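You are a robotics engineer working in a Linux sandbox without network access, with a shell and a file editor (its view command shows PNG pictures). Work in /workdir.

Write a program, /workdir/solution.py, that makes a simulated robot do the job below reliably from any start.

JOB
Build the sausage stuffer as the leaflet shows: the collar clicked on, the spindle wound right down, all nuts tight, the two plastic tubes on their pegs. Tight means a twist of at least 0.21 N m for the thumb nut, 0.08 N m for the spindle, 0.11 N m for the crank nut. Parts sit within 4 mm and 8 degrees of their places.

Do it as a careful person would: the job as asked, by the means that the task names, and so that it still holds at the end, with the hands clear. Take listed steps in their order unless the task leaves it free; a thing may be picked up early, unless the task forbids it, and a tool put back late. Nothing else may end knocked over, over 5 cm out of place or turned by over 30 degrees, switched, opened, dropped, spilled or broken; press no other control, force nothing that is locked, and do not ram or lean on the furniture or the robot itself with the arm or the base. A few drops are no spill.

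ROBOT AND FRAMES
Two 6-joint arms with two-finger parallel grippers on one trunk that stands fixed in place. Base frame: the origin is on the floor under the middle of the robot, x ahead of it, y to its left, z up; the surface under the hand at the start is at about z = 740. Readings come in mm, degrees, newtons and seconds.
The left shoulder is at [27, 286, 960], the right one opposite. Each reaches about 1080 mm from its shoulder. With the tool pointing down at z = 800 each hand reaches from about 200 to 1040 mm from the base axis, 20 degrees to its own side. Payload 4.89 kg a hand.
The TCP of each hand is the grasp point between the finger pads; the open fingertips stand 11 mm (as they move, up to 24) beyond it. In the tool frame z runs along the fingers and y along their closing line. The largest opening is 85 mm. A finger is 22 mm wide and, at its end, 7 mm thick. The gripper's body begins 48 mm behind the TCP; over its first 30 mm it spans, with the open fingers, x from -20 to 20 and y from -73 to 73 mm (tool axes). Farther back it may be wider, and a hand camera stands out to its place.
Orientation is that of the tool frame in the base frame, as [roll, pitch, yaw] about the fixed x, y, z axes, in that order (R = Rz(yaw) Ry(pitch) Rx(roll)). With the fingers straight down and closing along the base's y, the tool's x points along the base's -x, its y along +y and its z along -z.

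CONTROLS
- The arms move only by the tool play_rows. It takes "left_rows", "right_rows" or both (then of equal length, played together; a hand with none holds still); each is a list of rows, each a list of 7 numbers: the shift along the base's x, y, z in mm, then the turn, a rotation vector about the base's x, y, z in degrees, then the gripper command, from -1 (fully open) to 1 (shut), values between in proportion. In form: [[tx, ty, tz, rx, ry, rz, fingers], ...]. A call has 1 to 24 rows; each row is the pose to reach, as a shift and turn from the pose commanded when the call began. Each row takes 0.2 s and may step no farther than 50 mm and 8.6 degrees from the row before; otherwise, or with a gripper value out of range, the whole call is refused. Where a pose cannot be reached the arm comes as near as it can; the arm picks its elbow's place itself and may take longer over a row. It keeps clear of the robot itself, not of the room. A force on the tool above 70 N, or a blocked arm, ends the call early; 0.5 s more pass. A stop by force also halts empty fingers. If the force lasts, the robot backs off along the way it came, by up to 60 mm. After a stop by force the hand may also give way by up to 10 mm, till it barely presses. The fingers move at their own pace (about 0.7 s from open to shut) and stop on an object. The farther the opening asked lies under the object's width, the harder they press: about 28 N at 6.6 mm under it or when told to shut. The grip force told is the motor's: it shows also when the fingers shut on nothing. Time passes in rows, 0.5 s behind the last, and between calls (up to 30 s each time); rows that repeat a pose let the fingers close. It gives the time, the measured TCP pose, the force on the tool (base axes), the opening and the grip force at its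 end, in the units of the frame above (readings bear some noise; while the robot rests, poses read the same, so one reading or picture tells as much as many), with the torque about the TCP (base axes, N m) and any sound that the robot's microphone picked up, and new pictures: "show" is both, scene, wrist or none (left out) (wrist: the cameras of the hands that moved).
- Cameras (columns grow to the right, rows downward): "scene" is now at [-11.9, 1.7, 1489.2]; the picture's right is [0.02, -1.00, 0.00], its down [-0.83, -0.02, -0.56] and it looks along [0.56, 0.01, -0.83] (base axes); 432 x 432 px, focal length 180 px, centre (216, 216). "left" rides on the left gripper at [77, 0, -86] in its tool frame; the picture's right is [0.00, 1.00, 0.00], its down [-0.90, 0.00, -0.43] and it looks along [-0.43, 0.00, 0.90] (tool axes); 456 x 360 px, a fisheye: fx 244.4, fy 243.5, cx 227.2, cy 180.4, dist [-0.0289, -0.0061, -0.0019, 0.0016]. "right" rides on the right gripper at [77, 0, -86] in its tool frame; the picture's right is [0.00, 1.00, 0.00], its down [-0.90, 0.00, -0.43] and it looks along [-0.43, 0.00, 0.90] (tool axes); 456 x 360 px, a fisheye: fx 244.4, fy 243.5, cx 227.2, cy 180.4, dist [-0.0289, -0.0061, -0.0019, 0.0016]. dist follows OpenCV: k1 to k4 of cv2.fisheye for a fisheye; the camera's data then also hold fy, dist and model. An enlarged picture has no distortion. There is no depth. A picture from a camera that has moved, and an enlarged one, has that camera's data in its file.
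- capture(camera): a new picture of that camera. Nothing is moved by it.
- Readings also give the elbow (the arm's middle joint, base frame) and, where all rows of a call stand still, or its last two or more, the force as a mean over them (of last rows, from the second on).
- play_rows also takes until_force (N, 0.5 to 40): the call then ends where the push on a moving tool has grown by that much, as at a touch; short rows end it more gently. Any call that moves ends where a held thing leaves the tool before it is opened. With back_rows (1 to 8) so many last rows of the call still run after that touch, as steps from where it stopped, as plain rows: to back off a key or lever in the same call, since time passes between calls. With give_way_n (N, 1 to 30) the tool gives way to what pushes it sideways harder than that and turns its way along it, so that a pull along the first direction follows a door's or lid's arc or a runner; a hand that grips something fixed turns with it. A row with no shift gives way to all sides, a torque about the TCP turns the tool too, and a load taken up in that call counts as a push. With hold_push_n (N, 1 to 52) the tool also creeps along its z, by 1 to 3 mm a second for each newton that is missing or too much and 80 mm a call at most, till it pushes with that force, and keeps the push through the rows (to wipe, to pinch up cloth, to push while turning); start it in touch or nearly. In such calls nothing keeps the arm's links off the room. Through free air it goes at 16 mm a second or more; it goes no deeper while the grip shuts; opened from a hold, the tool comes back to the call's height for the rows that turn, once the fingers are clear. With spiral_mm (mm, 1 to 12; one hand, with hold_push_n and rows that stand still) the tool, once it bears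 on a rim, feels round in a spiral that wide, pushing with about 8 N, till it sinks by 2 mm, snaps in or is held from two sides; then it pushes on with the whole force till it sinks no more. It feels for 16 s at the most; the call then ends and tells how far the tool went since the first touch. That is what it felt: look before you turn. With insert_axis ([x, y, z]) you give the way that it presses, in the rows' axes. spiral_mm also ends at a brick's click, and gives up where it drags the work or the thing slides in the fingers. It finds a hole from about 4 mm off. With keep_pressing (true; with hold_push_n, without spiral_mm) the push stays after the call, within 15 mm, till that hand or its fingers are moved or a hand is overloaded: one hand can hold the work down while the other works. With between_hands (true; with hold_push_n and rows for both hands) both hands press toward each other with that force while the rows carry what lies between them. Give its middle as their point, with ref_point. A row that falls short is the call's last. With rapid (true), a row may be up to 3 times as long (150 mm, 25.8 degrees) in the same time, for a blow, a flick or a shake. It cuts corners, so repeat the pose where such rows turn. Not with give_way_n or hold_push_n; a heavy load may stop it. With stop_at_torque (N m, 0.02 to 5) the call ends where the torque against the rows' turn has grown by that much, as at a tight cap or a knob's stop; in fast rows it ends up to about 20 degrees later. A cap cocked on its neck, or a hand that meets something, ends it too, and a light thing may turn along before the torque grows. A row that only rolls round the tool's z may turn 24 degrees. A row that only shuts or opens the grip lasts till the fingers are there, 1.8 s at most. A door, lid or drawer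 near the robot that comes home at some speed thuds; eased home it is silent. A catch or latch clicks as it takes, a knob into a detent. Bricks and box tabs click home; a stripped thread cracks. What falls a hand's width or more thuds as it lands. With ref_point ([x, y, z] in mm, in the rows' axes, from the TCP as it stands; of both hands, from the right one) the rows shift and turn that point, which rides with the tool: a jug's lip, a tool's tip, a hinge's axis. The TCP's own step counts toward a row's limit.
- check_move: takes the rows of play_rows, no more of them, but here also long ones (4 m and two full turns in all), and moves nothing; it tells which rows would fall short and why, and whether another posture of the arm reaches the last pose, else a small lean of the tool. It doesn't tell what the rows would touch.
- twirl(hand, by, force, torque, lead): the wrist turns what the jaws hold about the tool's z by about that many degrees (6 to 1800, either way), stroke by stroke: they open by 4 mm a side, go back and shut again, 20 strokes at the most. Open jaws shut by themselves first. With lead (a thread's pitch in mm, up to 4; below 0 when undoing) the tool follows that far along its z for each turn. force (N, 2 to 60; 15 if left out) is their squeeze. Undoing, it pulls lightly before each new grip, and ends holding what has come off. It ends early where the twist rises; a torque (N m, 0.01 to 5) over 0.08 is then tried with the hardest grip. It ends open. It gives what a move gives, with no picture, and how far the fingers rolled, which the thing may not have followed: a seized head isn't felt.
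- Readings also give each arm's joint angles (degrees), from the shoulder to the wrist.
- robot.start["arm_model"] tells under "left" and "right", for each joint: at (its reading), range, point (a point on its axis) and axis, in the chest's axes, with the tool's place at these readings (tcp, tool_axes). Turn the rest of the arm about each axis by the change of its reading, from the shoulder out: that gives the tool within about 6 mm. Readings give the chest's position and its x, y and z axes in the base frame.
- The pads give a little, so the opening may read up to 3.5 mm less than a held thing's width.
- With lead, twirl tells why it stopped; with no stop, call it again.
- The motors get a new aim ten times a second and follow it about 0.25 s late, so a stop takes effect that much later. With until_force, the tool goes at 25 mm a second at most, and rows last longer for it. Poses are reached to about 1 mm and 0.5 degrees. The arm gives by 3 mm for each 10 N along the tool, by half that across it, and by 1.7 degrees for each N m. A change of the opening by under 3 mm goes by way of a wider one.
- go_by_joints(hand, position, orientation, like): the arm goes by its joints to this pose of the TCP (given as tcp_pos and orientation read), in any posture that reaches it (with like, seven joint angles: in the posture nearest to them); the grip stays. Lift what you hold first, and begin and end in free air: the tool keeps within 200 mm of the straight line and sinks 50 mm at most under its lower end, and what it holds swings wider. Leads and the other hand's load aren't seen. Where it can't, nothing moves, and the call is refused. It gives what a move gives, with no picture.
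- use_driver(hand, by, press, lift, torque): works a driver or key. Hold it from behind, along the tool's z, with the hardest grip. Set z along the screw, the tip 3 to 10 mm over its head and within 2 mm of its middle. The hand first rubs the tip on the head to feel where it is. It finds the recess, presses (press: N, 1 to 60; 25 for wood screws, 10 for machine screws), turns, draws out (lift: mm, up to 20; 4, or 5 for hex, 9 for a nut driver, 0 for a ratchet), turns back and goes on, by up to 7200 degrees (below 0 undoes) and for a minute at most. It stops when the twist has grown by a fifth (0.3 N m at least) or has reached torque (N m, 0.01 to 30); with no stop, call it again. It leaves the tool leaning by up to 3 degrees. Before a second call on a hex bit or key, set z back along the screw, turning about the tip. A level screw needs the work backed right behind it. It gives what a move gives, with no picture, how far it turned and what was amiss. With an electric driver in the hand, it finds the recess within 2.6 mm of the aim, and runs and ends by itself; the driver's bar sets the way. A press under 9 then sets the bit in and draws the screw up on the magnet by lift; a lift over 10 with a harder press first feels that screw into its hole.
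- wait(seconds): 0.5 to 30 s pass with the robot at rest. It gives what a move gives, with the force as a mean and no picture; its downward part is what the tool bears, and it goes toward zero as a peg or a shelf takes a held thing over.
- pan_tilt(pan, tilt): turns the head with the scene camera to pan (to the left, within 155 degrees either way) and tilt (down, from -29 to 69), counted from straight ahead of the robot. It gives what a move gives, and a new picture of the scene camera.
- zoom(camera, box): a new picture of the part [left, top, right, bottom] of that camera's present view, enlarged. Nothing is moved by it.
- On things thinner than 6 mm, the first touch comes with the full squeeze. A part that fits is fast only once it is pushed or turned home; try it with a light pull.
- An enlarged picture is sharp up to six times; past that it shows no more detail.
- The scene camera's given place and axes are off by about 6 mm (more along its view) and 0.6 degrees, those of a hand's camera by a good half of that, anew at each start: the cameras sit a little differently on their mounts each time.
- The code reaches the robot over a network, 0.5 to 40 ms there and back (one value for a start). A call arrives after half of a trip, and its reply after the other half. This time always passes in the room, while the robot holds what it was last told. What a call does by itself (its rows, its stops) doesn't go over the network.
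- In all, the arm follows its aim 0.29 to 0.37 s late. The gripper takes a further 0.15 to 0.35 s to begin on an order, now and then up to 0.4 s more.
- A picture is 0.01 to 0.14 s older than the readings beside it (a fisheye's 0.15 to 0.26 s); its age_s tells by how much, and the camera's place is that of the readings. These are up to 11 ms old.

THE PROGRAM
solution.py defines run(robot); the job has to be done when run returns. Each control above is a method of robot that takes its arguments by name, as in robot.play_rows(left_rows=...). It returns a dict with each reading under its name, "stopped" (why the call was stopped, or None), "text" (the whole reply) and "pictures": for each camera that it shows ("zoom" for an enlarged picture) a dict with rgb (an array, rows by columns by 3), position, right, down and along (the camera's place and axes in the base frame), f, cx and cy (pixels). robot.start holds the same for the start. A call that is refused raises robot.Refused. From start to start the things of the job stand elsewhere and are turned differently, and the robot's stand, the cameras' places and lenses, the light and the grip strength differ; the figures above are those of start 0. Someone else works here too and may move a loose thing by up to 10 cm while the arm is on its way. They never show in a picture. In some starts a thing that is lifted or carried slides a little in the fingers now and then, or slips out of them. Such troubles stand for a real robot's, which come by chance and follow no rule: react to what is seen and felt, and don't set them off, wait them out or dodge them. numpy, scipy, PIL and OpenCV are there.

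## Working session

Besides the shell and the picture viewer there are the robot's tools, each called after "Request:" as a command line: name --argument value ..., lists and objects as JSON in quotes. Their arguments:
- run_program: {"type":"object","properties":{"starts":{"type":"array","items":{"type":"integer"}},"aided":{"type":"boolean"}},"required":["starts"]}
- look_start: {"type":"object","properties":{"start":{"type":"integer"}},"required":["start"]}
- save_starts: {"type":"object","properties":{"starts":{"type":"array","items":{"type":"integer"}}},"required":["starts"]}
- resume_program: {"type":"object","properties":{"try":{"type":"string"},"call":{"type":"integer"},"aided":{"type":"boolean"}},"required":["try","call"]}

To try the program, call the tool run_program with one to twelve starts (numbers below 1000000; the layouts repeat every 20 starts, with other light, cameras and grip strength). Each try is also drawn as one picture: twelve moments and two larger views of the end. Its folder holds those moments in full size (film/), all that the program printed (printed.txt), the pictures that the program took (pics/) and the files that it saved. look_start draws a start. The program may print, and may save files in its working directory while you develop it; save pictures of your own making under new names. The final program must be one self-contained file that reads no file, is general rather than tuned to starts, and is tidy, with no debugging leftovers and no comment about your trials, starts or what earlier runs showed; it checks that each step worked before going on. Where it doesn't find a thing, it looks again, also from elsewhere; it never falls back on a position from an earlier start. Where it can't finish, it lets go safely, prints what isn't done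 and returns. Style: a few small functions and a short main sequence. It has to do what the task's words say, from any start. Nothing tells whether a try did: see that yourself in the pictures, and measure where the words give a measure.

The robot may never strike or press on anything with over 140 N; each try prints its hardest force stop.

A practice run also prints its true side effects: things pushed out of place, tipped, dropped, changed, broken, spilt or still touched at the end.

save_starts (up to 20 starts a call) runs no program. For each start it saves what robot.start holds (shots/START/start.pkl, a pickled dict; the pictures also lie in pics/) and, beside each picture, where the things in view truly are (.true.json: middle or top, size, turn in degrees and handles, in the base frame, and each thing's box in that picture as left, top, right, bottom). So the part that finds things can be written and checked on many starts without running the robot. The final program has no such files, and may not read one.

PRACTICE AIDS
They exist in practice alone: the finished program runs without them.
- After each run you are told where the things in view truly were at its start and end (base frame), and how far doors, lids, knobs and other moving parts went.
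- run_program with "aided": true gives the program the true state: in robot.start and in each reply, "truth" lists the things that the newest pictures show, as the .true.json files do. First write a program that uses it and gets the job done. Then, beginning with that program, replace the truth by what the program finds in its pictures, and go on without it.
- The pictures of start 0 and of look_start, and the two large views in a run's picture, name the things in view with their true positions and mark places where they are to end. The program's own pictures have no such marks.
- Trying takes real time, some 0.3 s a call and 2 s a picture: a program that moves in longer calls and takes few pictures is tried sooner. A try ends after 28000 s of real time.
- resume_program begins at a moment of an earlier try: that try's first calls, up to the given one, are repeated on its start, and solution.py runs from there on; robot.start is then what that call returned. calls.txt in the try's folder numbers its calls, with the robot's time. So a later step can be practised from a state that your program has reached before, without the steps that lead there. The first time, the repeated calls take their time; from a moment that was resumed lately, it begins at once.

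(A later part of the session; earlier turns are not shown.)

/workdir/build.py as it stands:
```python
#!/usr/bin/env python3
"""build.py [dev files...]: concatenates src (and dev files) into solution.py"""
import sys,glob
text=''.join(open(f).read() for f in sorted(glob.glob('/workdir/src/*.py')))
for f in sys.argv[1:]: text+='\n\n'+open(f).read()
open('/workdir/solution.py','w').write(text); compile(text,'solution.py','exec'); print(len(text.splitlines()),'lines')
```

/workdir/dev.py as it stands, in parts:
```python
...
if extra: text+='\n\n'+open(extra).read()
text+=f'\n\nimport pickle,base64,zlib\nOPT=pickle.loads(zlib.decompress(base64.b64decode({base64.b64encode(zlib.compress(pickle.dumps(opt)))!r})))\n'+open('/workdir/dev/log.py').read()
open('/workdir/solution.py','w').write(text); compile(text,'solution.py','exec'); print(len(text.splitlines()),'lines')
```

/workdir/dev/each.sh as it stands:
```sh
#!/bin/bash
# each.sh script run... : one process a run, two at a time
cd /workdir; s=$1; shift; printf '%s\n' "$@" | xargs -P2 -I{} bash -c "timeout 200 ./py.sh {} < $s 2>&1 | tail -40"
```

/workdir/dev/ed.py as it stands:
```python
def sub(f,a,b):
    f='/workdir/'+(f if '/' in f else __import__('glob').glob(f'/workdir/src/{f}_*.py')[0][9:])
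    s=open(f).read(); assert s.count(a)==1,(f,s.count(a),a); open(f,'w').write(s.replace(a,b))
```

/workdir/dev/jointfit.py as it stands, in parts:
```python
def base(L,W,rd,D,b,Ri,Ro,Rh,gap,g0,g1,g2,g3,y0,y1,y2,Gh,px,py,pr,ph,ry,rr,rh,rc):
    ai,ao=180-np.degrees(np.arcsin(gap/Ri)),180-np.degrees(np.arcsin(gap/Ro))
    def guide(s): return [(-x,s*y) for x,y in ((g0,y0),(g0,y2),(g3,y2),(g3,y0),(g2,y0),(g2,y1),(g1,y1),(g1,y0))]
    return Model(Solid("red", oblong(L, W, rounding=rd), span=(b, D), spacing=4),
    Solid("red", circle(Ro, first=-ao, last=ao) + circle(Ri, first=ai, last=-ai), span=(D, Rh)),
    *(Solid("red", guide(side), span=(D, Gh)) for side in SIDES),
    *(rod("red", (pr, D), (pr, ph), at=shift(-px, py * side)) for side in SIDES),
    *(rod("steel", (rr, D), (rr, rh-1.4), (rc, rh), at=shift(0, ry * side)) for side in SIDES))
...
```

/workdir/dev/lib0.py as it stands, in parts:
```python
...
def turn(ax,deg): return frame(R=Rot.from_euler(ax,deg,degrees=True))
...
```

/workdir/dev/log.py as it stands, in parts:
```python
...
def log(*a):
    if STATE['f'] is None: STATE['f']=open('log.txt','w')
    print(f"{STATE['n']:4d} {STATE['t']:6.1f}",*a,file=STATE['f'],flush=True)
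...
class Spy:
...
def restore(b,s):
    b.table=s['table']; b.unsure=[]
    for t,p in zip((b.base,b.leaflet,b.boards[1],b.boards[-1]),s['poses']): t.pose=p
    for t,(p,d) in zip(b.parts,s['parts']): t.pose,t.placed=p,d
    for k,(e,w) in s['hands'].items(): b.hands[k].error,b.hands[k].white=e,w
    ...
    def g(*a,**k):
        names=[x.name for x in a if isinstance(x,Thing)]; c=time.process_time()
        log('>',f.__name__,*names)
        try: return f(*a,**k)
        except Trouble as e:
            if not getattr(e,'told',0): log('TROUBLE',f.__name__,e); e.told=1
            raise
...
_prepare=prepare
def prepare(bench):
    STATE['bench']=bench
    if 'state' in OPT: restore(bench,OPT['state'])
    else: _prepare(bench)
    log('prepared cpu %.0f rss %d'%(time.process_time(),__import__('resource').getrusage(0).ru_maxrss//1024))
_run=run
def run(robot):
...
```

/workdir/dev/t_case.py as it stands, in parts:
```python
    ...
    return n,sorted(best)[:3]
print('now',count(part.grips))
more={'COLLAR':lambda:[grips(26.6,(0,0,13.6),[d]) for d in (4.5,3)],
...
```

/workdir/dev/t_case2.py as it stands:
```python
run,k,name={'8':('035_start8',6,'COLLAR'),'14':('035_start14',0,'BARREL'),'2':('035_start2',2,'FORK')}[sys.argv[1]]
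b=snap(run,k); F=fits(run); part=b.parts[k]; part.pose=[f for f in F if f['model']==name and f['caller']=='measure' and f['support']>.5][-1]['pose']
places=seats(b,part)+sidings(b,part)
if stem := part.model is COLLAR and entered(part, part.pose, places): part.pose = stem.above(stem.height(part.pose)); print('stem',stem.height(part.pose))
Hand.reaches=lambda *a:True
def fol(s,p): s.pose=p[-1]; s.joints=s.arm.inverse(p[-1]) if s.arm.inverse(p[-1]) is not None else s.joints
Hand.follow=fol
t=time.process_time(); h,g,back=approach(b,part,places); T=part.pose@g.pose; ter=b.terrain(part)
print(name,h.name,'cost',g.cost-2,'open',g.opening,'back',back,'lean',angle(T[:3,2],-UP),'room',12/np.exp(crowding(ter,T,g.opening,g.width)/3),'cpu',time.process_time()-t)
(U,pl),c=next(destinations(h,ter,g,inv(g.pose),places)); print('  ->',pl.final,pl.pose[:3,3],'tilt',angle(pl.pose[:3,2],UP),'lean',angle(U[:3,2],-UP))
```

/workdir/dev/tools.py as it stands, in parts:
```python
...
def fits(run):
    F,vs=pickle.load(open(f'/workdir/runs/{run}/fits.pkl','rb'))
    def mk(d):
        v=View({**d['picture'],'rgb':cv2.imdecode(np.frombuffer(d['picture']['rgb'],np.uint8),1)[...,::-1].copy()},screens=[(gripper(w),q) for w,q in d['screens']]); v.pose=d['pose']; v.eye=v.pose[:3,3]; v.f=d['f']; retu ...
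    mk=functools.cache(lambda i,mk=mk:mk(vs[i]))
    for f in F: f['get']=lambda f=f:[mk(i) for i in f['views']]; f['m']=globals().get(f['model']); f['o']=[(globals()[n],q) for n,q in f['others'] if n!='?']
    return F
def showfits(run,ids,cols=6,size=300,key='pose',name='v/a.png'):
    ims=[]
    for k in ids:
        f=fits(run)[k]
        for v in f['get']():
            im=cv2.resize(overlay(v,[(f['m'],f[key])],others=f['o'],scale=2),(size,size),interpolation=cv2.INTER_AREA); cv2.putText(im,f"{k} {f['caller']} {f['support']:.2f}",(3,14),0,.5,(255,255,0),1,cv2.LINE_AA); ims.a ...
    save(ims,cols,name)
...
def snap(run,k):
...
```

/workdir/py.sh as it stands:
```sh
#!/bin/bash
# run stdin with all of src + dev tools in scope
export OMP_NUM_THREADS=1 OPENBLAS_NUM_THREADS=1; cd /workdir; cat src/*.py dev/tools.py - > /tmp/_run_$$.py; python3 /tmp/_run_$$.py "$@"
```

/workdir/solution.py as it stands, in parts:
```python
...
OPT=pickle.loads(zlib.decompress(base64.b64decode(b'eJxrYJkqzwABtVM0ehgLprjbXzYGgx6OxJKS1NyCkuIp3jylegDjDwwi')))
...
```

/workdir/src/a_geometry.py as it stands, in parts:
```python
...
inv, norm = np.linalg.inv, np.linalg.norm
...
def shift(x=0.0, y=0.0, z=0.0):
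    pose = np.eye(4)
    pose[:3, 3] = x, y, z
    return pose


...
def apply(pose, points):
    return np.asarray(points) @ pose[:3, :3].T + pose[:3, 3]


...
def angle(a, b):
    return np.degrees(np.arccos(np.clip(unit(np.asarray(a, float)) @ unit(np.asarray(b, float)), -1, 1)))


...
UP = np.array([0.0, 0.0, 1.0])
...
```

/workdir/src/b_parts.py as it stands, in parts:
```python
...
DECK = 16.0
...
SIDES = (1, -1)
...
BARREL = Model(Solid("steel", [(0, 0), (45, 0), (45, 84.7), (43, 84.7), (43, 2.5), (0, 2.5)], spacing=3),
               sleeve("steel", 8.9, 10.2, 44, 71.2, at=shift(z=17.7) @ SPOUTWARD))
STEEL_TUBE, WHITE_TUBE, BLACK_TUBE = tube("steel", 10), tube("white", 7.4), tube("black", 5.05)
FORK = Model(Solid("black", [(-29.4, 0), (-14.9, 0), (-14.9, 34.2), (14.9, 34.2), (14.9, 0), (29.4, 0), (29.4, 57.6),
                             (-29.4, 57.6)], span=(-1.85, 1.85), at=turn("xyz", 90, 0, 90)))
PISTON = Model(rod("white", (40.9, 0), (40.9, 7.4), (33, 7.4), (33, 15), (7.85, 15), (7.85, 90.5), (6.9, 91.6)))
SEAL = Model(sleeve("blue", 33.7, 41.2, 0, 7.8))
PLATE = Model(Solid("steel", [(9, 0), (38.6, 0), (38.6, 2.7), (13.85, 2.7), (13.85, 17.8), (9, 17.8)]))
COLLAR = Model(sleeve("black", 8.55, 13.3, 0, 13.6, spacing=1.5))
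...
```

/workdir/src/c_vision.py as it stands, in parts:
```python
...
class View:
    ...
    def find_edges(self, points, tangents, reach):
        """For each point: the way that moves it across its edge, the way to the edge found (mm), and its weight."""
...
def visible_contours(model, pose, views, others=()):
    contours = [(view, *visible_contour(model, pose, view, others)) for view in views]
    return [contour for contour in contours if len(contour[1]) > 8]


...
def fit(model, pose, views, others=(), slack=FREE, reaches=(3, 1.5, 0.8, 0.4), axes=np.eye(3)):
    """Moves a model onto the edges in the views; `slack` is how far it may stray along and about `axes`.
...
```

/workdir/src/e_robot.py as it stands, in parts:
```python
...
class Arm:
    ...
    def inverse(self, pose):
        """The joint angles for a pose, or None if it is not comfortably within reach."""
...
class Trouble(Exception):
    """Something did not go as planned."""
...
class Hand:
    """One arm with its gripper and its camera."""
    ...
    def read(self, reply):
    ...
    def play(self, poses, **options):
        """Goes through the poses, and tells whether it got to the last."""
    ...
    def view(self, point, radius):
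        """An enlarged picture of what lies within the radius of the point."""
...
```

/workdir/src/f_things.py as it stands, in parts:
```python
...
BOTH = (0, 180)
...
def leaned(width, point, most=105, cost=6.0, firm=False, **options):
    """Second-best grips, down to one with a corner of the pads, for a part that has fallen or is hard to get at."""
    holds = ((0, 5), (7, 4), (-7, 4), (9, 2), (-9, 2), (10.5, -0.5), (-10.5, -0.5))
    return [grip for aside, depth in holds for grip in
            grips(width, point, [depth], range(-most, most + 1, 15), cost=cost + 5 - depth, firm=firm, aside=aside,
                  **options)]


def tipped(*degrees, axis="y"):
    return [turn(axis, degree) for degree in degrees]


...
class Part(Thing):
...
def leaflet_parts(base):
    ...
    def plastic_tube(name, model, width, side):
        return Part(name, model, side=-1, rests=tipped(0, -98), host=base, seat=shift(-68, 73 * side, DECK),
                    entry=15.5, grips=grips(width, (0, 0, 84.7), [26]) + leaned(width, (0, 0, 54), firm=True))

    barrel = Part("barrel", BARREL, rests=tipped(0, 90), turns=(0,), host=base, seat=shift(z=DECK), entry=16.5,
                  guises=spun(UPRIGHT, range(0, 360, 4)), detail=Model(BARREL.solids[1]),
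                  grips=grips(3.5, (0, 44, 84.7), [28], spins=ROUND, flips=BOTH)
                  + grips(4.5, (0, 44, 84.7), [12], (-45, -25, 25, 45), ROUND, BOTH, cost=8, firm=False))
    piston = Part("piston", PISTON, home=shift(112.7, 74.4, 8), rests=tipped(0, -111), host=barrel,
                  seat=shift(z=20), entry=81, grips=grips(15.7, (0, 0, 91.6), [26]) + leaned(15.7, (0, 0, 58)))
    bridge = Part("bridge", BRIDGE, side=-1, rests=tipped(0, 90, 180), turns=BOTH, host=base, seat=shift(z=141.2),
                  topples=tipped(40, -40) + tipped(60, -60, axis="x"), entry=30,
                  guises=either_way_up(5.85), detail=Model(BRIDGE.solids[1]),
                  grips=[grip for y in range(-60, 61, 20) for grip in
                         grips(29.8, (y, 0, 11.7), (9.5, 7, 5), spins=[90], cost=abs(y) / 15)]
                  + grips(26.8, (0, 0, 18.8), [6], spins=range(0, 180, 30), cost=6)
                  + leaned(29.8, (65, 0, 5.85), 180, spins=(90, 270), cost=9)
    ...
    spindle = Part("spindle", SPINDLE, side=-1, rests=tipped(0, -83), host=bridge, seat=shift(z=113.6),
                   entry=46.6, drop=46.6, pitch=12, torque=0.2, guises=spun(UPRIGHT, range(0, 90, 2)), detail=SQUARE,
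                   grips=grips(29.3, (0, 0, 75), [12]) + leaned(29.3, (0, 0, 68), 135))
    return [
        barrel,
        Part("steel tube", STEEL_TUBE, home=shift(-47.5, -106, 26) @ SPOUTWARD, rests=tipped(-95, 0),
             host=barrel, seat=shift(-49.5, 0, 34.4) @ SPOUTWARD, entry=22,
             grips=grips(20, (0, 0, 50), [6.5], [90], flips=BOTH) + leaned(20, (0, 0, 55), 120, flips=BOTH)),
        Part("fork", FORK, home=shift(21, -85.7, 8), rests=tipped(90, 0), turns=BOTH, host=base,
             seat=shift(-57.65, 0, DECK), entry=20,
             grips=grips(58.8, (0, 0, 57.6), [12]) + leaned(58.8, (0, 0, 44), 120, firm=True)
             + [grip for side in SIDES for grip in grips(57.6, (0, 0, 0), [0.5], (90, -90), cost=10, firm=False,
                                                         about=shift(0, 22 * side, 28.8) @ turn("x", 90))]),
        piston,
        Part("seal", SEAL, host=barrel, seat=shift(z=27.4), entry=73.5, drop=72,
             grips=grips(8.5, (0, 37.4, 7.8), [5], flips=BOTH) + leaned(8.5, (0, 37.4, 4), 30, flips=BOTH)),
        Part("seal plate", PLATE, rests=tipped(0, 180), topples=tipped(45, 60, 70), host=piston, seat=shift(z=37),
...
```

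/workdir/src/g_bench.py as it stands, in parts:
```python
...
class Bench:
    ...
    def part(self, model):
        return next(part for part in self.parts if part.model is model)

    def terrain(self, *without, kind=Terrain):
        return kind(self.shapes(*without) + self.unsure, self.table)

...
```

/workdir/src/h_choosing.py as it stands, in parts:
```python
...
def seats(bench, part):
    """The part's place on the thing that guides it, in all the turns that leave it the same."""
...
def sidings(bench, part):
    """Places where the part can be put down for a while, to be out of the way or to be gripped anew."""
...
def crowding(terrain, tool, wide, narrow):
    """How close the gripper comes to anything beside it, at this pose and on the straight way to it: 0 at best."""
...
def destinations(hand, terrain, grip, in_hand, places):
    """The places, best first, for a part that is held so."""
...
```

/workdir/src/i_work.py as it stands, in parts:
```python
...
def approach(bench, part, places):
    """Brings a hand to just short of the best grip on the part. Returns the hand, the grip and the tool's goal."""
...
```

```bash
cd /workdir && sed -i 's/^places=seats/for p in neighbours(b,part) if name=="FORK" else (): p.pose=None\nplaces=seats/' dev/t_case2.py && timeout 500 dev/each.sh dev/t_case2.py 2; sed -n '/FORCED DROP fork/,/fed to -7.3/p' runs/035_start2/log.txt | grep -vE "fit#|^ *[0-9]+ +[0-9.]+ > " | sed 's/left_mean.*//; s/STOP stopped in row \([0-9]*\).*/STOP \1/; s/{.until_force.: 4.0}//' | cut -c1-190 | tail -26; timeout 250 ./py.sh <<'EOF'
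F=fits('035_start2'); ids=[i for i,f in enumerate(F) if f['model']=='FORK' and f['caller']=='find']+[i for i,f in enumerate(F) if f['caller']=='check_host'][-2:]
print(ids); showfits('035_start2',[ids[0]]+ids[-2:],cols=5,size=300)
EOF
```

```text
Traceback (most recent call last):
  File "/tmp/_run_2286.py", line 1999, in <module>
    t=time.process_time(); h,g,back=approach(b,part,places); T=part.pose@g.pose; ter=b.terrain(part)
                                    ~~~~~~~~^^^^^^^^^^^^^^^
  File "/tmp/_run_2286.py", line 1554, in approach
    raise Crowded("there is no room to grip it")
Crowded: there is no room to grip it
 229  416.4     10r [ -2.3   1.7 -33.9  -0.6  -0.   -0.1] l  -> [437.6 195.3 813.9] F [-0.2 -0.6  0.3] w 72.5 0.2  
 230  418.6     2r [0. 0. 0. 0. 0. 0.] l  -> [437.6 195.3 814.2] F [-0.5  0.8 -0.5] w 57.9 31.5  
 231  420.3     4r [ 0.  0. 30.  0.  0.  0.] l  -> [437.4 195.3 843.8] F [-1.2 -0.3 -1.3] w 57.9 31.9  
 233  423.8     13r [   3.1 -223.4   35.     0.4   -0.1   -4.6] l  -> [440.4 -27.4 879.1] F [0.1 0.9 0.5] w 57.9 31.8  
 236  431.1     7r [ -0.2  -1.2 -33.3  -0.1  -0.2  -0.5] l  -> [440.3 -30.1 854.2] F [0.7 0.1 1.3] w 57.9 31.1 STOP 7
 236  431.1 place [442.4 -28.  755. ] final lean 1 misfit 1.4 0.4
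 237  432.3     12r [  0.    0.  -17.4   0.    0.    0. ] l  -> [440.3 -29.8 854.2] F [ 0.  -0.1  0.4] w 57.9 31.1 STOP 3
 238  449.6     2r [0. 0. 0. 0. 0. 0.] l {'hold_push_n': 9, 'insert_axis': [-0.0, -0.0, -1.0], 'spiral_mm': 4} -> [444.4 -27.9 851.3] F [0.3 0.7 8.5] w 57.9 31.4  
 239  450.7     10r [  0.    0.  -14.5   0.    0.    0. ] l  -> [445.  -28.3 852.3] F [1.6 0.3 3.6] w 57.9 31.2 STOP 3
 240  466.1     2r [0. 0. 0. 0. 0. 0.] l {'hold_push_n': 9, 'insert_axis': [-0.0, -0.0, -1.0], 'spiral_mm': 4} -> [445.6 -32.4 846.1] F [ 0.4 -0.1  2.7] w 57.9 31.1 STOP 2
 241  467.4     7r [ 0.   0.  -9.3  0.   0.   0. ] l  -> [445.  -32.4 845.8] F [ 0.4 -0.4  2.7] w 57.9 30.8 STOP 4
 242  477.5     2r [0. 0. 0. 0. 0. 0.] l {'hold_push_n': 9, 'insert_axis': [-0.0, -0.0, -1.0], 'spiral_mm': 4} -> [446.  -33.3 830.5] F [ 0.1 -0.4  1.1] w 57.9 31.1 STOP 2
 243  478.8     3r [ 0.   0.  20.3  0.   0.   0. ] l  -> [444.8 -33.1 851. ] F [ 0.4  0.  -0.8] w 57.9 31.1  
 243  478.8 TROUBLE feed it does not go in
 244  479.9     2r [0. 0. 0. 0. 0. 0.] r  -> [ 398.9 -518.4 1088.7] F [ 0.  -1.1 -0.4] w 85.1 0.1  
 245  481.5     4r [ 0.  0. 30.  0.  0.  0.] l  -> [444.9 -34.1 880.8] F [ 0.4  0.3 -0.8] w 57.9 31.2  
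 247  483.5     6r [-4.7  5.5 -2.   0.4 -4.3 -0.4] l  -> [441.7 -30.1 878.9] F [ 0.9 -0.3 -0.7] w 57.9 30.8  
 250  491.6     7r [ -1.5   1.8 -33.1   0.    0.    0. ] l  -> [440.9 -25.2 844.5] F [-0.8 -0.9 -0.5] w 57.9 30.7  
 251  492.5     1r [-0.7 -3.1  1.3  0.   0.   0. ] l  -> [440.1 -29.4 845.4] F [-0.9  0.8  1. ] w 57.9 31.2  
 252  493.4     1r [0.1 1.1 0.4 0.  0.  0. ] l  -> [439.1 -27.4 846.3] F [0.7 0.  0.1] w 57.9 31.4  
 253  494.3     1r [ 1.1 -0.9 -0.5  0.   0.   0. ] l  -> [440.4 -28.6 846.5] F [ 0.8 -0.4 -0.3] w 57.9 30.7  
 253  494.3 place [442.4 -28.  755. ] final lean 1 misfit 0.4 0.3
 254  496.4     7r [ 0.   0.  -9.7  0.   0.   0. ] l  -> [440.1 -28.7 837.4] F [ 1.   0.3 -0.7] w 57.9 30.8  
 255  497.6     3r [  0.    0.  -11.6   0.    0.    0. ] l  -> [441.  -29.1 832.1] F [ 0.1 -0.3 -0.6] w 57.9 31.1 STOP 3
 256  502.3     2r [0. 0. 0. 0. 0. 0.] l {'hold_push_n': 9, 'insert_axis': [-0.0, -0.0, -1.0], 'spiral_mm': 4} -> [440.9 -29.9 813.5] F [-1.2 -0.7  1.1] w 57.9 30.5 STOP 2
 256  502.3 fed to -7.3
[108, 114, 316, 122, 215]
```

View /workdir/v/a.png

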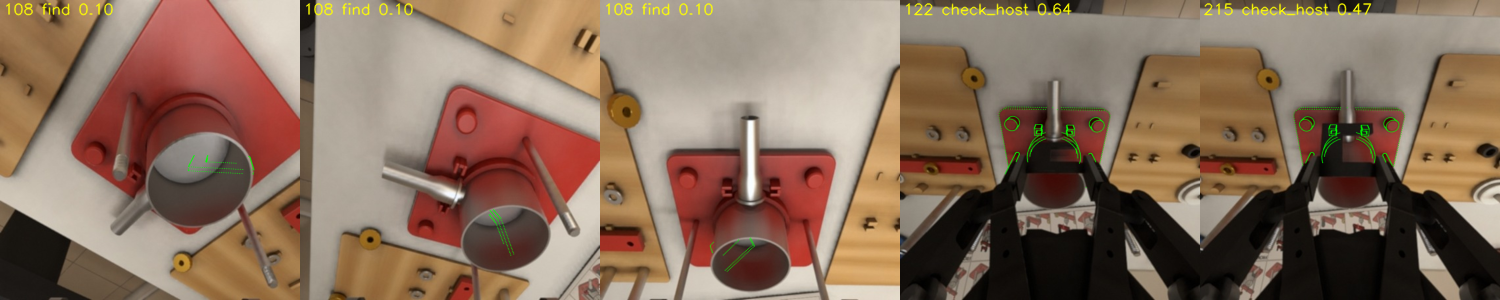

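```bash
cd /workdir && sed -n '/^def best_guise/,/^def [a-z]*(/p' src/*.py | head -30; grep -E "fit#(11[4-9]|12[0-4]) " runs/035_start2/log.txt | cut -c13-130; cat > dev/t_fg.py <<'EOF'
run=sys.argv[1]; F=fits(run); last={}
for i,f in enumerate(F):
    if f['model']=='FORK' and f['caller'] in('measure','<listcomp>'): last[tuple(f['views'])]=i
for vs,i in list(last.items())[:5]:
    f=max(F[i-2:i+1],key=lambda f:f['support'])
    if f['support']<.3: continue
    V=f['get'](); G=[shift(z=28.8)@turn('x',a)@shift(z=-28.8) for a in (0,90,180,270)]
    print(run,i,'tilt %.0f'%angle(f['pose'][:3,2],UP),np.round([fit(FORK,f['pose']@g,V,f['o'])[1] for g in G],2))
EOF
timeout 500 dev/each.sh dev/t_fg.py 035_start2 035_start0 035_start4 035_start11 035_start19 034_start3 032_start517 035_start12
```

```text
def best_guise(part, pose, views, others):
    """Of the poses in which a part looks much the same, the one that lays its telling detail on the most edges."""
    def evidence(guise):
        contours = visible_contours(part.detail, guise, views, [(part.model, guise), *others])
        return sum((view.find_edges(apply(guise, points), tangents @ guise[:3, :3].T, 1)[2] - 0.3).sum()
                   for view, points, tangents in contours)

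    return max((pose @ change for change in part.guises), key=evidence)


# ---------------------------------------------------------------- room to move

def fingertip(opening):
fit#114 find FORK sup 0.42 moved [-0.5 -2.  -1.5 -3.7 -0.4 -0.3] at [438.5 194.8 747.5] tilt 0.3
fit#115 measure FORK sup 0.49 moved [ 1.1 -1.5  1.1 -0.1 -0.3  0.2] at [439.6 193.2 748.6] tilt 0.0
fit#116 measure FORK sup 0.49 moved [ 1.1 -0.3  0.1 -0.2 -1.2  0.6] at [439.6 193.2 748.6] tilt 0.0
fit#117 measure FORK sup 0.49 moved [ 0.  0. -0.  0. -0. -0.] at [439.6 193.2 748.6] tilt 0.0
fit#118 measure FORK sup 0.38 moved [ 0.2  0.1 -1.   0.3 -0.7  0.1] at [439.8 193.3 744.6] tilt 0.7
fit#119 measure FORK sup 0.36 moved [ 0.1  1.   1.1 -0.2  0.3 -0.1] at [439.7 194.2 752.7] tilt 0.4
fit#120 take FORK sup 0.41 moved [-0.   0.  -0.  -0.   0.1  0. ] at [439.6 193.2 748.6] tilt 0.1
fit#121 take FORK sup 0.38 moved [-0.   0.4 -0.1 -0.6 -0.  -0.1] at [439.6 193.6 748.5] tilt 0.6
fit#122 check_host BASE sup 0.64 moved [ 0.7 -0.1 -0.   0.   0.  -0.3] at [500.7 -26.7 739. ] tilt 0.0
fit#123 fitted FORK sup 0.41 moved [ 0.   1.  -0.   0.4  0.2  0.1] at [442.4 -26.7 813.3] tilt 0.2
fit#124 fitted FORK sup 0.29 moved [ 2.2  0.4 -0.1  0.2 -0.8 -0.2] at [444.6 -27.3 809.3] tilt 0.8
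035_start2 98 tilt 0 [0.66 0.45 0.41 0.39]
035_start2 119 tilt 0 [0.49 0.65 0.4  0.81]
035_start0 69 tilt 0 [0.75 0.56 0.42 0.56]
035_start0 76 tilt 87 [0.67 0.4  0.51 0.39]
035_start0 94 tilt 3 [0.65 0.55 0.47 0.52]
035_start0 695 tilt 0 [0.71 0.6  0.47 0.57]
035_start4 115 tilt 0 [0.72 0.54 0.5  0.55]
035_start4 123 tilt 2 [0.68 0.57 0.51 0.56]
035_start4 132 tilt 2 [0.66 0.56 0.5  0.56]
035_start4 573 tilt 1 [0.67 0.55 0.46 0.54]
035_start11 90 tilt 0 [0.65 0.42 0.41 0.42]
035_start11 98 tilt 2 [0.65 0.46 0.52 0.56]
035_start11 107 tilt 2 [0.64 0.44 0.5  0.54]
035_start11 812 tilt 0 [0.73 0.58 0.51 0.59]
035_start19 83 tilt 0 [0.71 0.56 0.5  0.55]
035_start19 90 tilt 89 [0.54 0.32 0.35 0.34]
035_start19 109 tilt 90 [0.64 0.28 0.38 0.32]
035_start19 123 tilt 90 [0.6  0.3  0.46 0.32]
035_start19 137 tilt 90 [0.66 0.39 0.45 0.31]
034_start3 119 tilt 6 [0.76 0.47 0.47 0.45]
034_start3 126 tilt 90 [0.68 0.31 0.44 0.35]
034_start3 144 tilt 0 [0.66 0.64 0.45 0.61]
032_start517 86 tilt 0 [0.75 0.54 0.44 0.5 ]
032_start517 100 tilt 83 [0.54 0.31 0.37 0.29]
032_start517 114 tilt 90 [0.62 0.34 0.38 0.31]
032_start517 118 tilt 90 [0.61 0.33 0.43 0.31]
035_start12 184 tilt 0 [0.71 0.48 0.46 0.48]
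035_start12 202 tilt 0 [0.71 0.61 0.53 0.65]
035_start12 878 tilt 4 [0.62 0.6  0.48 0.52]
035_start12 887 tilt 6 [0.54 0.48 0.47 0.47]
035_start12 895 tilt 5 [0.63 0.54 0.42 0.64]
```

```bash
cd /workdir && cat > dev/t_fg2.py <<'EOF'
import dataclasses
G=[shift(z=28.8)@turn('x',a)@shift(z=-28.8) for a in (0,90,180,270)]
for run in sys.argv[1].split(','):
  F=fits(run); last={}; out=[]
  for i,f in enumerate(F):
    if f['model']=='FORK' and f['caller'] in('measure','<listcomp>'): last[tuple(f['views'])]=i
  for vs,i in list(last.items())[:6]:
    f=max(F[i-2:i+1],key=lambda f:f['support'])
    if f['support']<.3: continue
    V=f['get']()
    def evidence(guise):
        contours = visible_contours(FORK, guise, V, [(FORK, guise), *f['o']])
        return sum((view.find_edges(apply(guise, points), tangents @ guise[:3, :3].T, 1)[2] - 0.3).sum() for view, points, tangents in contours)
    e=[evidence(f['pose']@g) for g in G]; out.append('%d:%.0f/%.0f%s'%(i,e[0],max(e[1:]),' FLIP%d'%np.argmax(e) if np.argmax(e) else ''))
  print(run,' '.join(out))
EOF
timeout 560 dev/each.sh dev/t_fg2.py 035_start2,035_start0,035_start4 035_start11,035_start19,034_start3 032_start517,035_start12 033_start523,033_start528,033_start529 033_start530,033_start532,033_start533 033_start534,033_start538,033_start539 032_start501,032_start502,032_start504 032_start505,032_start506,032_start507
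```

```text
035_start11 90:239/134 98:149/89 107:152/88 812:210/133
035_start19 83:257/160 90:150/77 109:187/75 123:239/120 137:268/134 151:275/146
034_start3 119:248/124 126:273/135 144:207/124
035_start2 98:236/130 119:148/233 FLIP3 320:261/136
035_start0 69:263/162 76:256/141 94:184/106 695:177/101
035_start4 115:260/164 123:200/114 132:199/118 573:193/114
032_start517 86:246/142 100:220/108 114:158/75 118:234/116 133:243/120
035_start12 184:247/140 202:104/78 878:99/82 887:93/92 895:75/49 905:62/44
033_start523 72:242/149 90:181/121 640:185/112
033_start528 81:244/134 99:201/116 654:198/114
033_start529 69:261/158 87:197/131 577:186/108
033_start530 69:265/163 87:195/116 789:192/111
033_start532 70:263/160 88:110/87 649:99/73
033_start533 93:245/147 111:199/118 759:196/116
033_start534 69:252/164 87:204/132 751:183/99
033_start538 69:263/161 87:193/138 645:178/105
033_start539 84:161/89 102:174/107 500:199/120
032_start501 69:265/171 87:200/133 538:198/122
032_start502 69:269/159 87:190/116 600:160/96
032_start504 97:241/141 115:204/115 750:202/115
032_start505 81:243/135 99:186/110 648:202/145
032_start506 77:238/143 95:193/117 852:152/87
032_start507 69:248/139 87:215/125 652:190/106
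```

```bash
cd /workdir && python3 - <<'EOF'
import sys; sys.path.insert(0,'dev')
from ed import sub
s=open('src/f_things.py').read()
a=s.index('        Part("fork", FORK'); b=s.index('        piston,\n')
s=s[:a]+'        fork,\n'+s[b:]
s=s.replace('''    piston = Part("piston"''','''    fork = Part("fork", FORK, home=shift(21, -85.7, 8), rests=tipped(90, 0), turns=BOTH, host=base,
                seat=shift(-57.65, 0, DECK), entry=20, detail=FORK,
                guises=[shift(z=28.8) @ turn("x", a) @ shift(z=-28.8) for a in range(0, 360, 90)],
                grips=grips(58.8, (0, 0, 57.6), [12]) + leaned(58.8, (0, 0, 44), 120, firm=True)
                + grips(58.8, (0, 0, 0), [12], [180], cost=10, firm=False)
                + [grip for side in SIDES for grip in
                   leaned(57.6, (0, 0, 22), 90, cost=9, about=shift(z=28.8) @ turn("x", 90 * side))])
    piston = Part("piston"''')
open('src/f_things.py','w').write(s)
EOF
sed -i "s/^print('now',count(part.grips))/print('now',count(part.grips)); sys.exit()/" dev/t_case.py; timeout 300 dev/each.sh dev/t_case.py 2;  timeout 300 dev/each.sh dev/t_case2.py 2
```

```text
[('thumb nut', array([ 365.58, -164.81,  746.8 ]))]
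FORK in base [-134.09  -49.25    2.33] [366.5  -50.45 741.12] rpy [ -39.93   89.35 -128.42]
now ([652, 54, 14, 28, 0], [(np.float64(15.7), 8, 1, 'left', 71.6), (np.float64(15.7), 8, 1, 'left', 71.6), (np.float64(15.7), 8, 1, 'right', 71.6)])
FORK left cost 14.5 open 71.6 back 35 lean 0.6516912934780278 room 8.0 cpu 4.163685686000001
  -> False [617.53 149.71 749.29] tilt 89.99999999999999 lean 0.00011459665254114654
```

```bash
cd /workdir && python3 - <<'EOF'
import sys; sys.path.insert(0,'dev')
from ed import sub
sub('f','''leaned(58.8, (0, 0, 44), 120, firm=True)
                + grips(58.8, (0, 0, 0), [12], [180], cost=10, firm=False)
''','''leaned(58.8, (0, 0, 44), 135, firm=True)
''')
EOF
cat > dev/t_case3.py <<'EOF'
b=snap('035_start2',2); part=b.parts[2]; a=int(sys.argv[1]); part.pose=fits('035_start2')[117]['pose']@shift(z=28.8)@turn('x',a)@shift(z=-28.8)
Hand.reaches=lambda *a:True
def fol(s,p): s.pose=p[-1]; s.joints=s.arm.inverse(p[-1]) if s.arm.inverse(p[-1]) is not None else s.joints
Hand.follow=fol
for _ in range(3):
    places=seats(b,part)+sidings(b,part)
    t=time.process_time(); h,g,back=approach(b,part,places); T=part.pose@g.pose; ter=b.terrain(part)
    print(a,h.name,'cost',g.cost-2,'open',g.opening,'back',back,'lean %.0f'%angle(T[:3,2],-UP),'room',12/np.exp(crowding(ter,T,g.opening,g.width)/3),'cpu %.0f'%(time.process_time()-t))
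    (U,pl),c=next(destinations(h,ter,g,inv(g.pose),places)); print('  ->',pl.final,pl.pose[:3,3],'tilt %.0f'%angle(pl.pose[:3,2],UP),'lean %.0f'%angle(U[:3,2],-UP))
    part.pose=pl.pose
    if pl.final: break
EOF
timeout 300 dev/each.sh dev/t_case3.py 270 180; awk 'length>120' src/*.py; for s in 0 4 11 12 13 18 19; do echo "== $s"; awk '/=====/{hdr=$0; buf=""; d=0} /FORCED/{d=1} /(SEARCH|NOT|TROUBLE|ASIDE|grip cost)/{ if(d){ x=$0; sub(/^ *[0-9]+ +[0-9.]+ /,"",x); if (x ~ /^SEARCH/) {sub(/.*tilt/,"S",x)} else if (x ~ /^grip/) {split(x,w," "); x="g" w[3] "/" w[5]} else if (x ~ /ASIDE/) x="aside"; else if (x ~ /slipped/) x="slip"; else sub(/TROUBLE [a-z]* /,"",x); buf=buf " | " x}} /(done|FAILED)/{if(d){ y=$0; sub(/^ *[0-9]+ +[0-9.]+ /,"",y); sub(/\[.*tilt [0-9.]*/,"",y); print y, substr(buf,1,230)}}' runs/035_start$s/log.txt; done
```

```text
270 left cost 10.0 open 71.6 back 35 lean 45 room 12.0 cpu 2
  -> False [617.53 164.62 749.29] tilt 90 lean 45
270 left cost 11.5 open 72.8 back 35 lean 30 room 12.0 cpu 3
  -> True [442.42 -28.05 755.03] tilt 0 lean 60
Traceback (most recent call last):
  File "/tmp/_run_2502.py", line 1999, in <module>
    t=time.process_time(); h,g,back=approach(b,part,places); T=part.pose@g.pose; ter=b.terrain(part)
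                                    ~~~~~~~~^^^^^^^^^^^^^^^
  File "/tmp/_run_2502.py", line 1556, in approach
    raise Crowded("there is no room to grip it")
Crowded: there is no room to grip it
== 0
done fork  113s cpu 18  | slip | S 87 | g11.0/42
done collar  88s cpu 9  | slip | S 1 | g3.5/1
done spacer  143s cpu 20  | slip | S 88 | g11.0/16
done thumb nut  228s cpu 7  | slip | g2.0/2
== 4
done barrel  164s cpu 20  | slip | S 0 | g2.0/0
done steel tube  166s cpu 18  | slip | S 0 | g2.0/1 | slip | S 108 | g2.0/18
done fork  60s cpu 6  | slip | g2.0/2
done piston  67s cpu 8  | slip | g2.0/0
done bridge  107s cpu 16  | slip | S 59 | g8.0/47
done washer  135s cpu 15  | slip | S 34 | g7.0/33 | the fingers missed it | g15.5/16 | aside | g8.5/2
done black tube  101s cpu 23  | slip | S 104 | g8.0/44
== 11
done barrel  132s cpu 17  | slip | S 0 | g2.0/0
done fork  62s cpu 6  | slip | g2.0/2
done seal  112s cpu 11  | slip | g2.0/0 | g2.0/0
done collar  148s cpu 14  | slip | S 1 | g3.5/1 | the fingers met something on the way to it | g10.5/2 | aside | g2.0/1
done spacer  95s cpu 10  | slip | S 0 | g2.0/0
done bridge  98s cpu 11  | slip | S 4 | g2.0/3
done crank nut  287s cpu 25  | slip | S 2 | g2.0/0
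done white tube  140s cpu 32  | slip | S 97 | g8.0/37 | aside | g2.0/0
done black tube  106s cpu 25  | slip | S 0 | g8.0/30
== 12
done barrel  167s cpu 27  | slip | S 0 | g2.0/0
done steel tube  143s cpu 17  | slip | S 96 | g12.5/28 | aside | g2.0/5
done piston  65s cpu 7  | slip | g2.0/0
done collar  96s cpu 9  | slip | S 0 | g2.0/2
done spacer  114s cpu 9  | slip | S 0 | g2.0/0
done bridge  90s cpu 11  | slip | S 2 | g2.0/0
done thumb nut  257s cpu 9  | slip | S 1 | g2.0/3
done spindle  263s cpu 26  | slip | S 87 | g11.0/16 | aside | g2.0/0
done crank nut  276s cpu 11  | slip | S 0 | g2.0/1
== 13
done washer  207s cpu 17  | slip | S 1 | g7.0/1 | the fingers missed it | g8.5/4 | the fingers missed it | g15.5/31 | aside | g9.0/2 | the fingers missed it | g10.5/5 | the fingers missed it | g11.0/6
done washer  132s cpu 14  | slip | S 0 | g7.0/1 | the fingers missed it | g8.5/3
done thumb nut  298s cpu 9  | slip | S 39 | g2.0/37
done crank nut  299s cpu 15  | slip | S 1 | g2.0/1
== 18
done seal  86s cpu 10  | slip | S 0 | g2.0/0
done collar  160s cpu 19  | slip | g15.0/10 | the fingers missed it | S 1 | g9.0/31 | aside | g2.0/1
done spacer  105s cpu 10  | slip | S 0 | g2.0/0
done washer  213s cpu 23  | slip | S 31 | g15.5/21 | the fingers missed it | g15.5/1 | the fingers missed it | g15.5/1 | the fingers missed it | g15.5/16 | slip | S 2 | g7.0/2 | the fingers missed it | g8.5/1
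done thumb nut  235s cpu 8  | slip | S 6 | g2.0/2
done spindle  245s cpu 17  | slip | S 81 | g13.5/16 | aside | g2.0/0
== 19
done fork  284s cpu 50  | slip | S 90 | there is no room to grip it | g2.0/1 | aside | g15.0/30 | aside | g13.5/30 | aside | g13.5/30 | aside | g13.5/45
done piston  117s cpu 14  | slip | S 20 | g2.0/21
done bridge  62s cpu 7  | slip | g2.0/0
done thumb nut  258s cpu 9  | slip | S 4 | g3.5/2
done thumb nut  279s cpu 8  | slip | S 26 | g2.0/22
done crank nut  289s cpu 13  | slip | S 2 | g3.5/1
```

```bash
cd /workdir && python3 - <<'EOF'
import sys; sys.path.insert(0,'dev')
from ed import sub
sub('f','''                + [grip for side in SIDES for grip in
                   leaned(57.6, (0, 0, 22), 90, cost=9, about=shift(z=28.8) @ turn("x", 90 * side))])
''','''                + [grip for a, width in ((90, 57.6), (180, 58.8), (270, 57.6)) for grip in
                   leaned(width, (0, 0, 22), 90, cost=9, about=shift(z=28.8) @ turn("x", a))])
''')
s=open('dev/log.py').read()
s=s.replace("""    if 'state' in OPT: restore(bench,OPT['state'])
    else: _prepare(bench)
""","""    if 'state' in OPT: restore(bench,OPT['state'])
    else: _prepare(bench)
    if 'lost' in OPT: p=bench.parts[OPT['first']]; p.last_seen,p.pose,p.tries=shift(*OPT['lost']),None,1
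""")
open('dev/log.py','w').write(s)
EOF
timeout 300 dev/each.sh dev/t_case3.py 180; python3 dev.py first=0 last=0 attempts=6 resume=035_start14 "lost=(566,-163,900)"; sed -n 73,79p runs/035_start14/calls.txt
```

```text
180 left cost 10.0 open 72.8 back 35 lean 60 room 12.0 cpu 3
  -> False [604.12 132.23 749.29] tilt 90 lean 30
180 left cost 11.5 open 72.8 back 35 lean 45 room 12.0 cpu 2
  -> True [442.42 -28.05 755.03] tilt 0 lean 45
resume at call 59
1992 lines
73 153.2 s play_rows
74 153.4 s check_move
75 156.5 s play_rows
76 158.0 s play_rows
77 159.1 s play_rows
78 159.3 s check_move
79 163.2 s play_rows
```

Request:
resume_program --try "035_start14" --call 77 --aided true

```text
start 14: the program ran to its end; ended at 342 s after 103 calls; force stops 0; side effects: none; picture: runs/036_start14/film.png
truly, at the start (base frame, mm): stuffer base middle [566.0, -163.0, 825.0], turned -92.0 degrees; stuffer barrel middle [634.0, 20.0, 790.0], turned -90.0 degrees; steel tube middle [444.0, -10.0, 766.0], turned -90.0 degrees; locking fork middle [555.0, 10.0, 777.0], turned -90.0 degrees; piston middle [647.0, 170.0, 794.0], turned -90.0 degrees; piston seal middle [373.0, 228.0, 753.0], turned -50.0 degrees; seal plate middle [502.0, 200.0, 765.0], turned -10.0 degrees; stuffer bridge middle [564.0, -378.0, 765.0], turned 120.0 degrees; spacer middle [660.0, -350.0, 810.0], turned -90.0 degrees; washer middle [515.0, -350.0, 757.0], turned -90.0 degrees; white tube middle [670.0, -527.0, 790.0], turned -104.0 degrees; spacer middle [660.0, -405.0, 810.0], turned -90.0 degrees; washer middle [515.0, -405.0, 757.0], turned -90.0 degrees; black tube middle [703.0, -613.0, 782.0], turned 76.0 degrees; crank middle [517.0, -592.0, 759.0], turned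 10.0 degrees; stem collar middle [523.0, 58.0, 755.0], turned 28.0 degrees
truly, at the end (base frame, mm): stuffer base middle [566.0, -163.0, 825.0], turned -92.0 degrees; stuffer barrel middle [554.0, -162.0, 798.0], turned -92.0 degrees; steel tube middle [444.0, -10.0, 766.0], turned -90.0 degrees; locking fork middle [553.0, 11.0, 777.0], turned -90.0 degrees; piston middle [647.0, 171.0, 794.0], turned -90.0 degrees; piston seal middle [373.0, 228.0, 753.0], turned -50.0 degrees; seal plate middle [502.0, 200.0, 765.0], turned -10.0 degrees; stuffer bridge middle [564.0, -378.0, 765.0], turned 120.0 degrees; spacer middle [660.0, -350.0, 810.0], turned -90.0 degrees; washer middle [515.0, -350.0, 757.0], turned -90.0 degrees; white tube middle [670.0, -527.0, 790.0], turned -104.0 degrees; spacer middle [660.0, -405.0, 810.0], turned -90.0 degrees; washer middle [515.0, -405.0, 757.0], turned -90.0 degrees; black tube middle [703.0, -613.0, 782.0], turned 76.0 degrees; crank middle [517.0, -592.0, 759.0], turned 10.0 degrees; stem collar middle [523.0, 59.0, 755.0], turned 28.0 degrees
Trouble with the barrel: it has swung in the fingers.
Trouble with the barrel: it has slipped out of the fingers.
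t 342 cpu 27 rss 274
```

```bash
cd /workdir && f() { sed 's/left_mean.*//; s/STOP stopped in row \([0-9]*\).*/STOP \1/; s/{.until_force.: 4.0}//' | cut -c1-160; }; awk '/grip cost/{n++} n>=1' runs/036_start14/log.txt | awk '/fitted/{ if ($0 ~ /sup 0\.[5-9]/ && m++<4) print; next} {print}' | grep -vE "measure|^ *[0-9]+ +[0-9.]+ > " | f | head -36; cat > dev/x_stress2.py <<'EOF'
_follow=Hand.follow; _drops={}; _dice=[]
def follow(self,poses):
    import sys
    if not _dice: _dice.append(np.random.default_rng([int(self.lens['rgb'].sum()),7]))
    rng,part=_dice[0],self.load
    if part and sys._getframe(1).f_code.co_name=='hover' and len(poses)>6 and id(part) not in _drops:
        _drops[id(part)]=1
        if rng.random()<{BARREL:.6,FORK:.7,COLLAR:.7,PLATE:.4,SEAL:.4,PISTON:.25,STEEL_TUBE:.2}.get(part.model,0):
            n=len(poses); k=rng.integers(n//2-1,n-1)
            if part.model is COLLAR and rng.random()<.5: k=n-2
            origin,head,tail=self.pose,poses[:k],[*poses[k:k+3],poses[-1],poses[-1]][:3]
            if len(head)>20: self.play(head[:-8]); origin,head=head[-9],head[-8:]
            rows=self.rows(origin,[*head,*tail])
            self.asked=min(self.held+12,85)
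            for r in next(iter(rows.values()))[len(head):]: r[6]=float(1-self.asked/42.5)
            self.read(self.robot.play_rows(**rows))
            log('FORCED DROP',part.name,k,len(poses),'at',apply(inv(STATE['bench'].base.pose),(head[-1]@part.in_hand)[:3,3]))
            part.last_seen,self.load=self.pose@part.in_hand,None
            raise Trouble('it has slipped out of the fingers')
    _follow(self,poses)
Hand.follow=follow
EOF
python3 dev.py last=6 attempts=7 extra=dev/x_stress2.py
```

```text
  25  208.8 grip cost 10.0 lean 45 open 18 back 35 room 12 right
  26  208.8 fit#13 take BARREL sup 0.77 moved [-0.3  0.  -0.   0.   0.  -0.1] at [700.1 -48.1 784.2] tilt 89.5
  26  208.8 fit#14 take BARREL sup 0.52 moved [-0.2 -0.1 -0.2 -0.1 -0.1 -0. ] at [700.2 -48.1 784.1] tilt 89.4
  27  211.7     10r [ -3.5  24.4 -23.4  -0.2   0.   -0.3] r  -> [ 676.  -148.9  791. ] F [-0.1 -0.3 -0.5] w 18.7 0.1  
  28  213.3     2r [0. 0. 0. 0. 0. 0.] r  -> [ 675.9 -148.8  790.7] F [-1.2 -0.1 -0.6] w 4.6 27.4  
  29  214.9     4r [ 0.  0. 30.  0.  0.  0.] r  -> [ 675.8 -148.7  820.6] F [-0.2 -0.2 -3.7] w 4.6 27.6  
  31  220.9     24r [-72.8 148.9 193.3 -81.1 -39.2  21.7] r  -> [ 602.4    0.3 1014.3] F [ 0.1  0.  -3.1] w 4.5 27.1  
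  32  222.6     5r [   0.    0. -130.    0.    0.    0.] r  -> [602.2  -0.3 884.5] F [ 0.1  0.6 -4.1] w 4.5 26.9  
  33  222.6 fit#29 fitted BARREL sup 0.58 moved [-0.5 -1.7 -1.7 -0.1  0.6  2.4] at [647.7  14.5 789.7] tilt 7.5
  33  222.6 fit#43 fitted BARREL sup 0.63 moved [-0.3 -1.7  3.1  0.5 -0.3 -3.4] at [647.9  14.5 789.5] tilt 7.7
  33  222.6 TROUBLE hover it has swung in the fingers
  34  229.2     2r [0. 0. 0. 0. 0. 0.] l  -> [ 401.3  520.4 1089.1] F [ 0.1 -0.3  0.2] w 46.8 0.1  
  36  235.3     24r [ 57.4   1.1  82.7   0.6  19.8 128.1] r  -> [661.    0.9 966.7] F [-0.2 -0.2 -3.4] w 4.5 27.8  
  37  237.4     7r [  9.7  -2.2 -79.5   6.9  -6.1   9.6] r  -> [670.7  -1.3 887.4] F [-0.2  0.3 -3.5] w 4.5 27.2  
  38  237.4 fit#107 fitted BARREL sup 0.62 moved [-0.2 -0.1 -0.2 -0.2  0.1 -0.5] at [627.7   5.4 790. ] tilt 0.1
  38  237.4 fit#108 fitted BARREL sup 0.51 moved [-0.4  0.4  3.4  0.3  0.1 -0.3] at [627.5   5.8 789.6] tilt 0.5
  39  240.0     7r [ -1.3   0.1 -32.5   0.   -0.1   0.5] r  -> [669.1  -0.8 854.8] F [ 0.1  0.  -3.4] w 4.5 27.6  
  40  240.8     1r [ 0.2 -0.5  0.2  0.   0.   0. ] r  -> [669.3  -1.1 855.3] F [-0.1  0.1 -3.4] w 4.5 26.9  
  40  240.8 place [626.4   5.1 747.5] ASIDE 10 lean 37 misfit 0.1 0.1
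  41  242.9     7r [ 0.   0.  -9.3  0.   0.   0. ] r  -> [669.7  -1.5 846.5] F [ 1.  -0.4 -0.2] w 4.5 27.0  
  42  244.3     3r [ 0.   0.  -4.3  0.   0.   0. ] r  -> [670.1  -1.6 844.7] F [ 0.1  0.2 -2.2] w 4.5 26.7 STOP 3
  42  244.3 fed to -0.0
  43  246.2     2r [0. 0. 0. 0. 0. 0.] r  -> [669.6  -1.4 845.1] F [-0.1 -0.6 -0.1] w 12.0 0.0  
  44  247.5     3r [  1.3 -21.2  27.8   0.    0.    0. ] r  -> [670.4 -22.7 871.8] F [-0.1 -0.1  0.8] w 12.0 0.0  
  46  253.1     24r [-270.4 -497.3  217.8  -30.2   28.9  -90.2] r  -> [ 400.7 -519.7 1090.6] F [0.4 0.5 0.1] w 12.0 0.1  
  48  258.0     21r [ 198.8 -529.3 -117.8    5.5  -21.6   29.3] l  -> [599.9  -9.4 970. ] F [-0.4 -0.1 -0.6] w 46.8 0.0  
  51  262.4     18r [ 17.4  58.7   1.3  -0.   -0.1 -89.8] l  -> [616.9  50.3 972.6] F [ 0.3 -0.6  0.2] w 46.8 0.0  
  54  267.8     12r [  22.8   -6.1 -105.9   15.6   18.9   43.8] l  -> [639.7  44.  866.9] F [-0.8 -0.3 -0.3] w 18.2 0.0  
  54  267.8 grip cost 2.0 lean 2 open 18 back 35 room 12 left
  55  267.8 fit#120 take BARREL sup 0.78 moved [-0.1 -0.  -0.   0.  -0.1 -0. ] at [624.    4.4 750.1] tilt 2.1
  55  267.8 fit#121 take BARREL sup 0.52 moved [-0.2 -0.1 -0.  -0.  -0.1  0.7] at [623.9   4.4 750.1] tilt 2.1
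  56  270.6     10r [ -1.9   1.1 -35.2   0.2   0.2   0.7] l  -> [638.2  44.3 832. ] F [-1.  -0.6  0.4] w 18.2 0.1  
  57  272.3     2r [0. 0. 0. 0. 0. 0.] l  -> [638.2  44.4 832.1] F [-0.4 -0.3  0.6] w 3.7 27.5  
  58  273.8     4r [ 0.  0. 30.  0.  0.  0.] l  -> [638.3  44.6 861.1] F [ 0.1  0.4 -4.3] w 3.7 26.8  
  60  276.1 TROUBLE hover it has slipped out of the fingers
  61  277.6     2r [0. 0. 0. 0. 0. 0.] l  -> [ 639.9   30.2 1023.3] F [ 0.3 -0.4  1. ] w 8.0 0.0  
2015 lines
```

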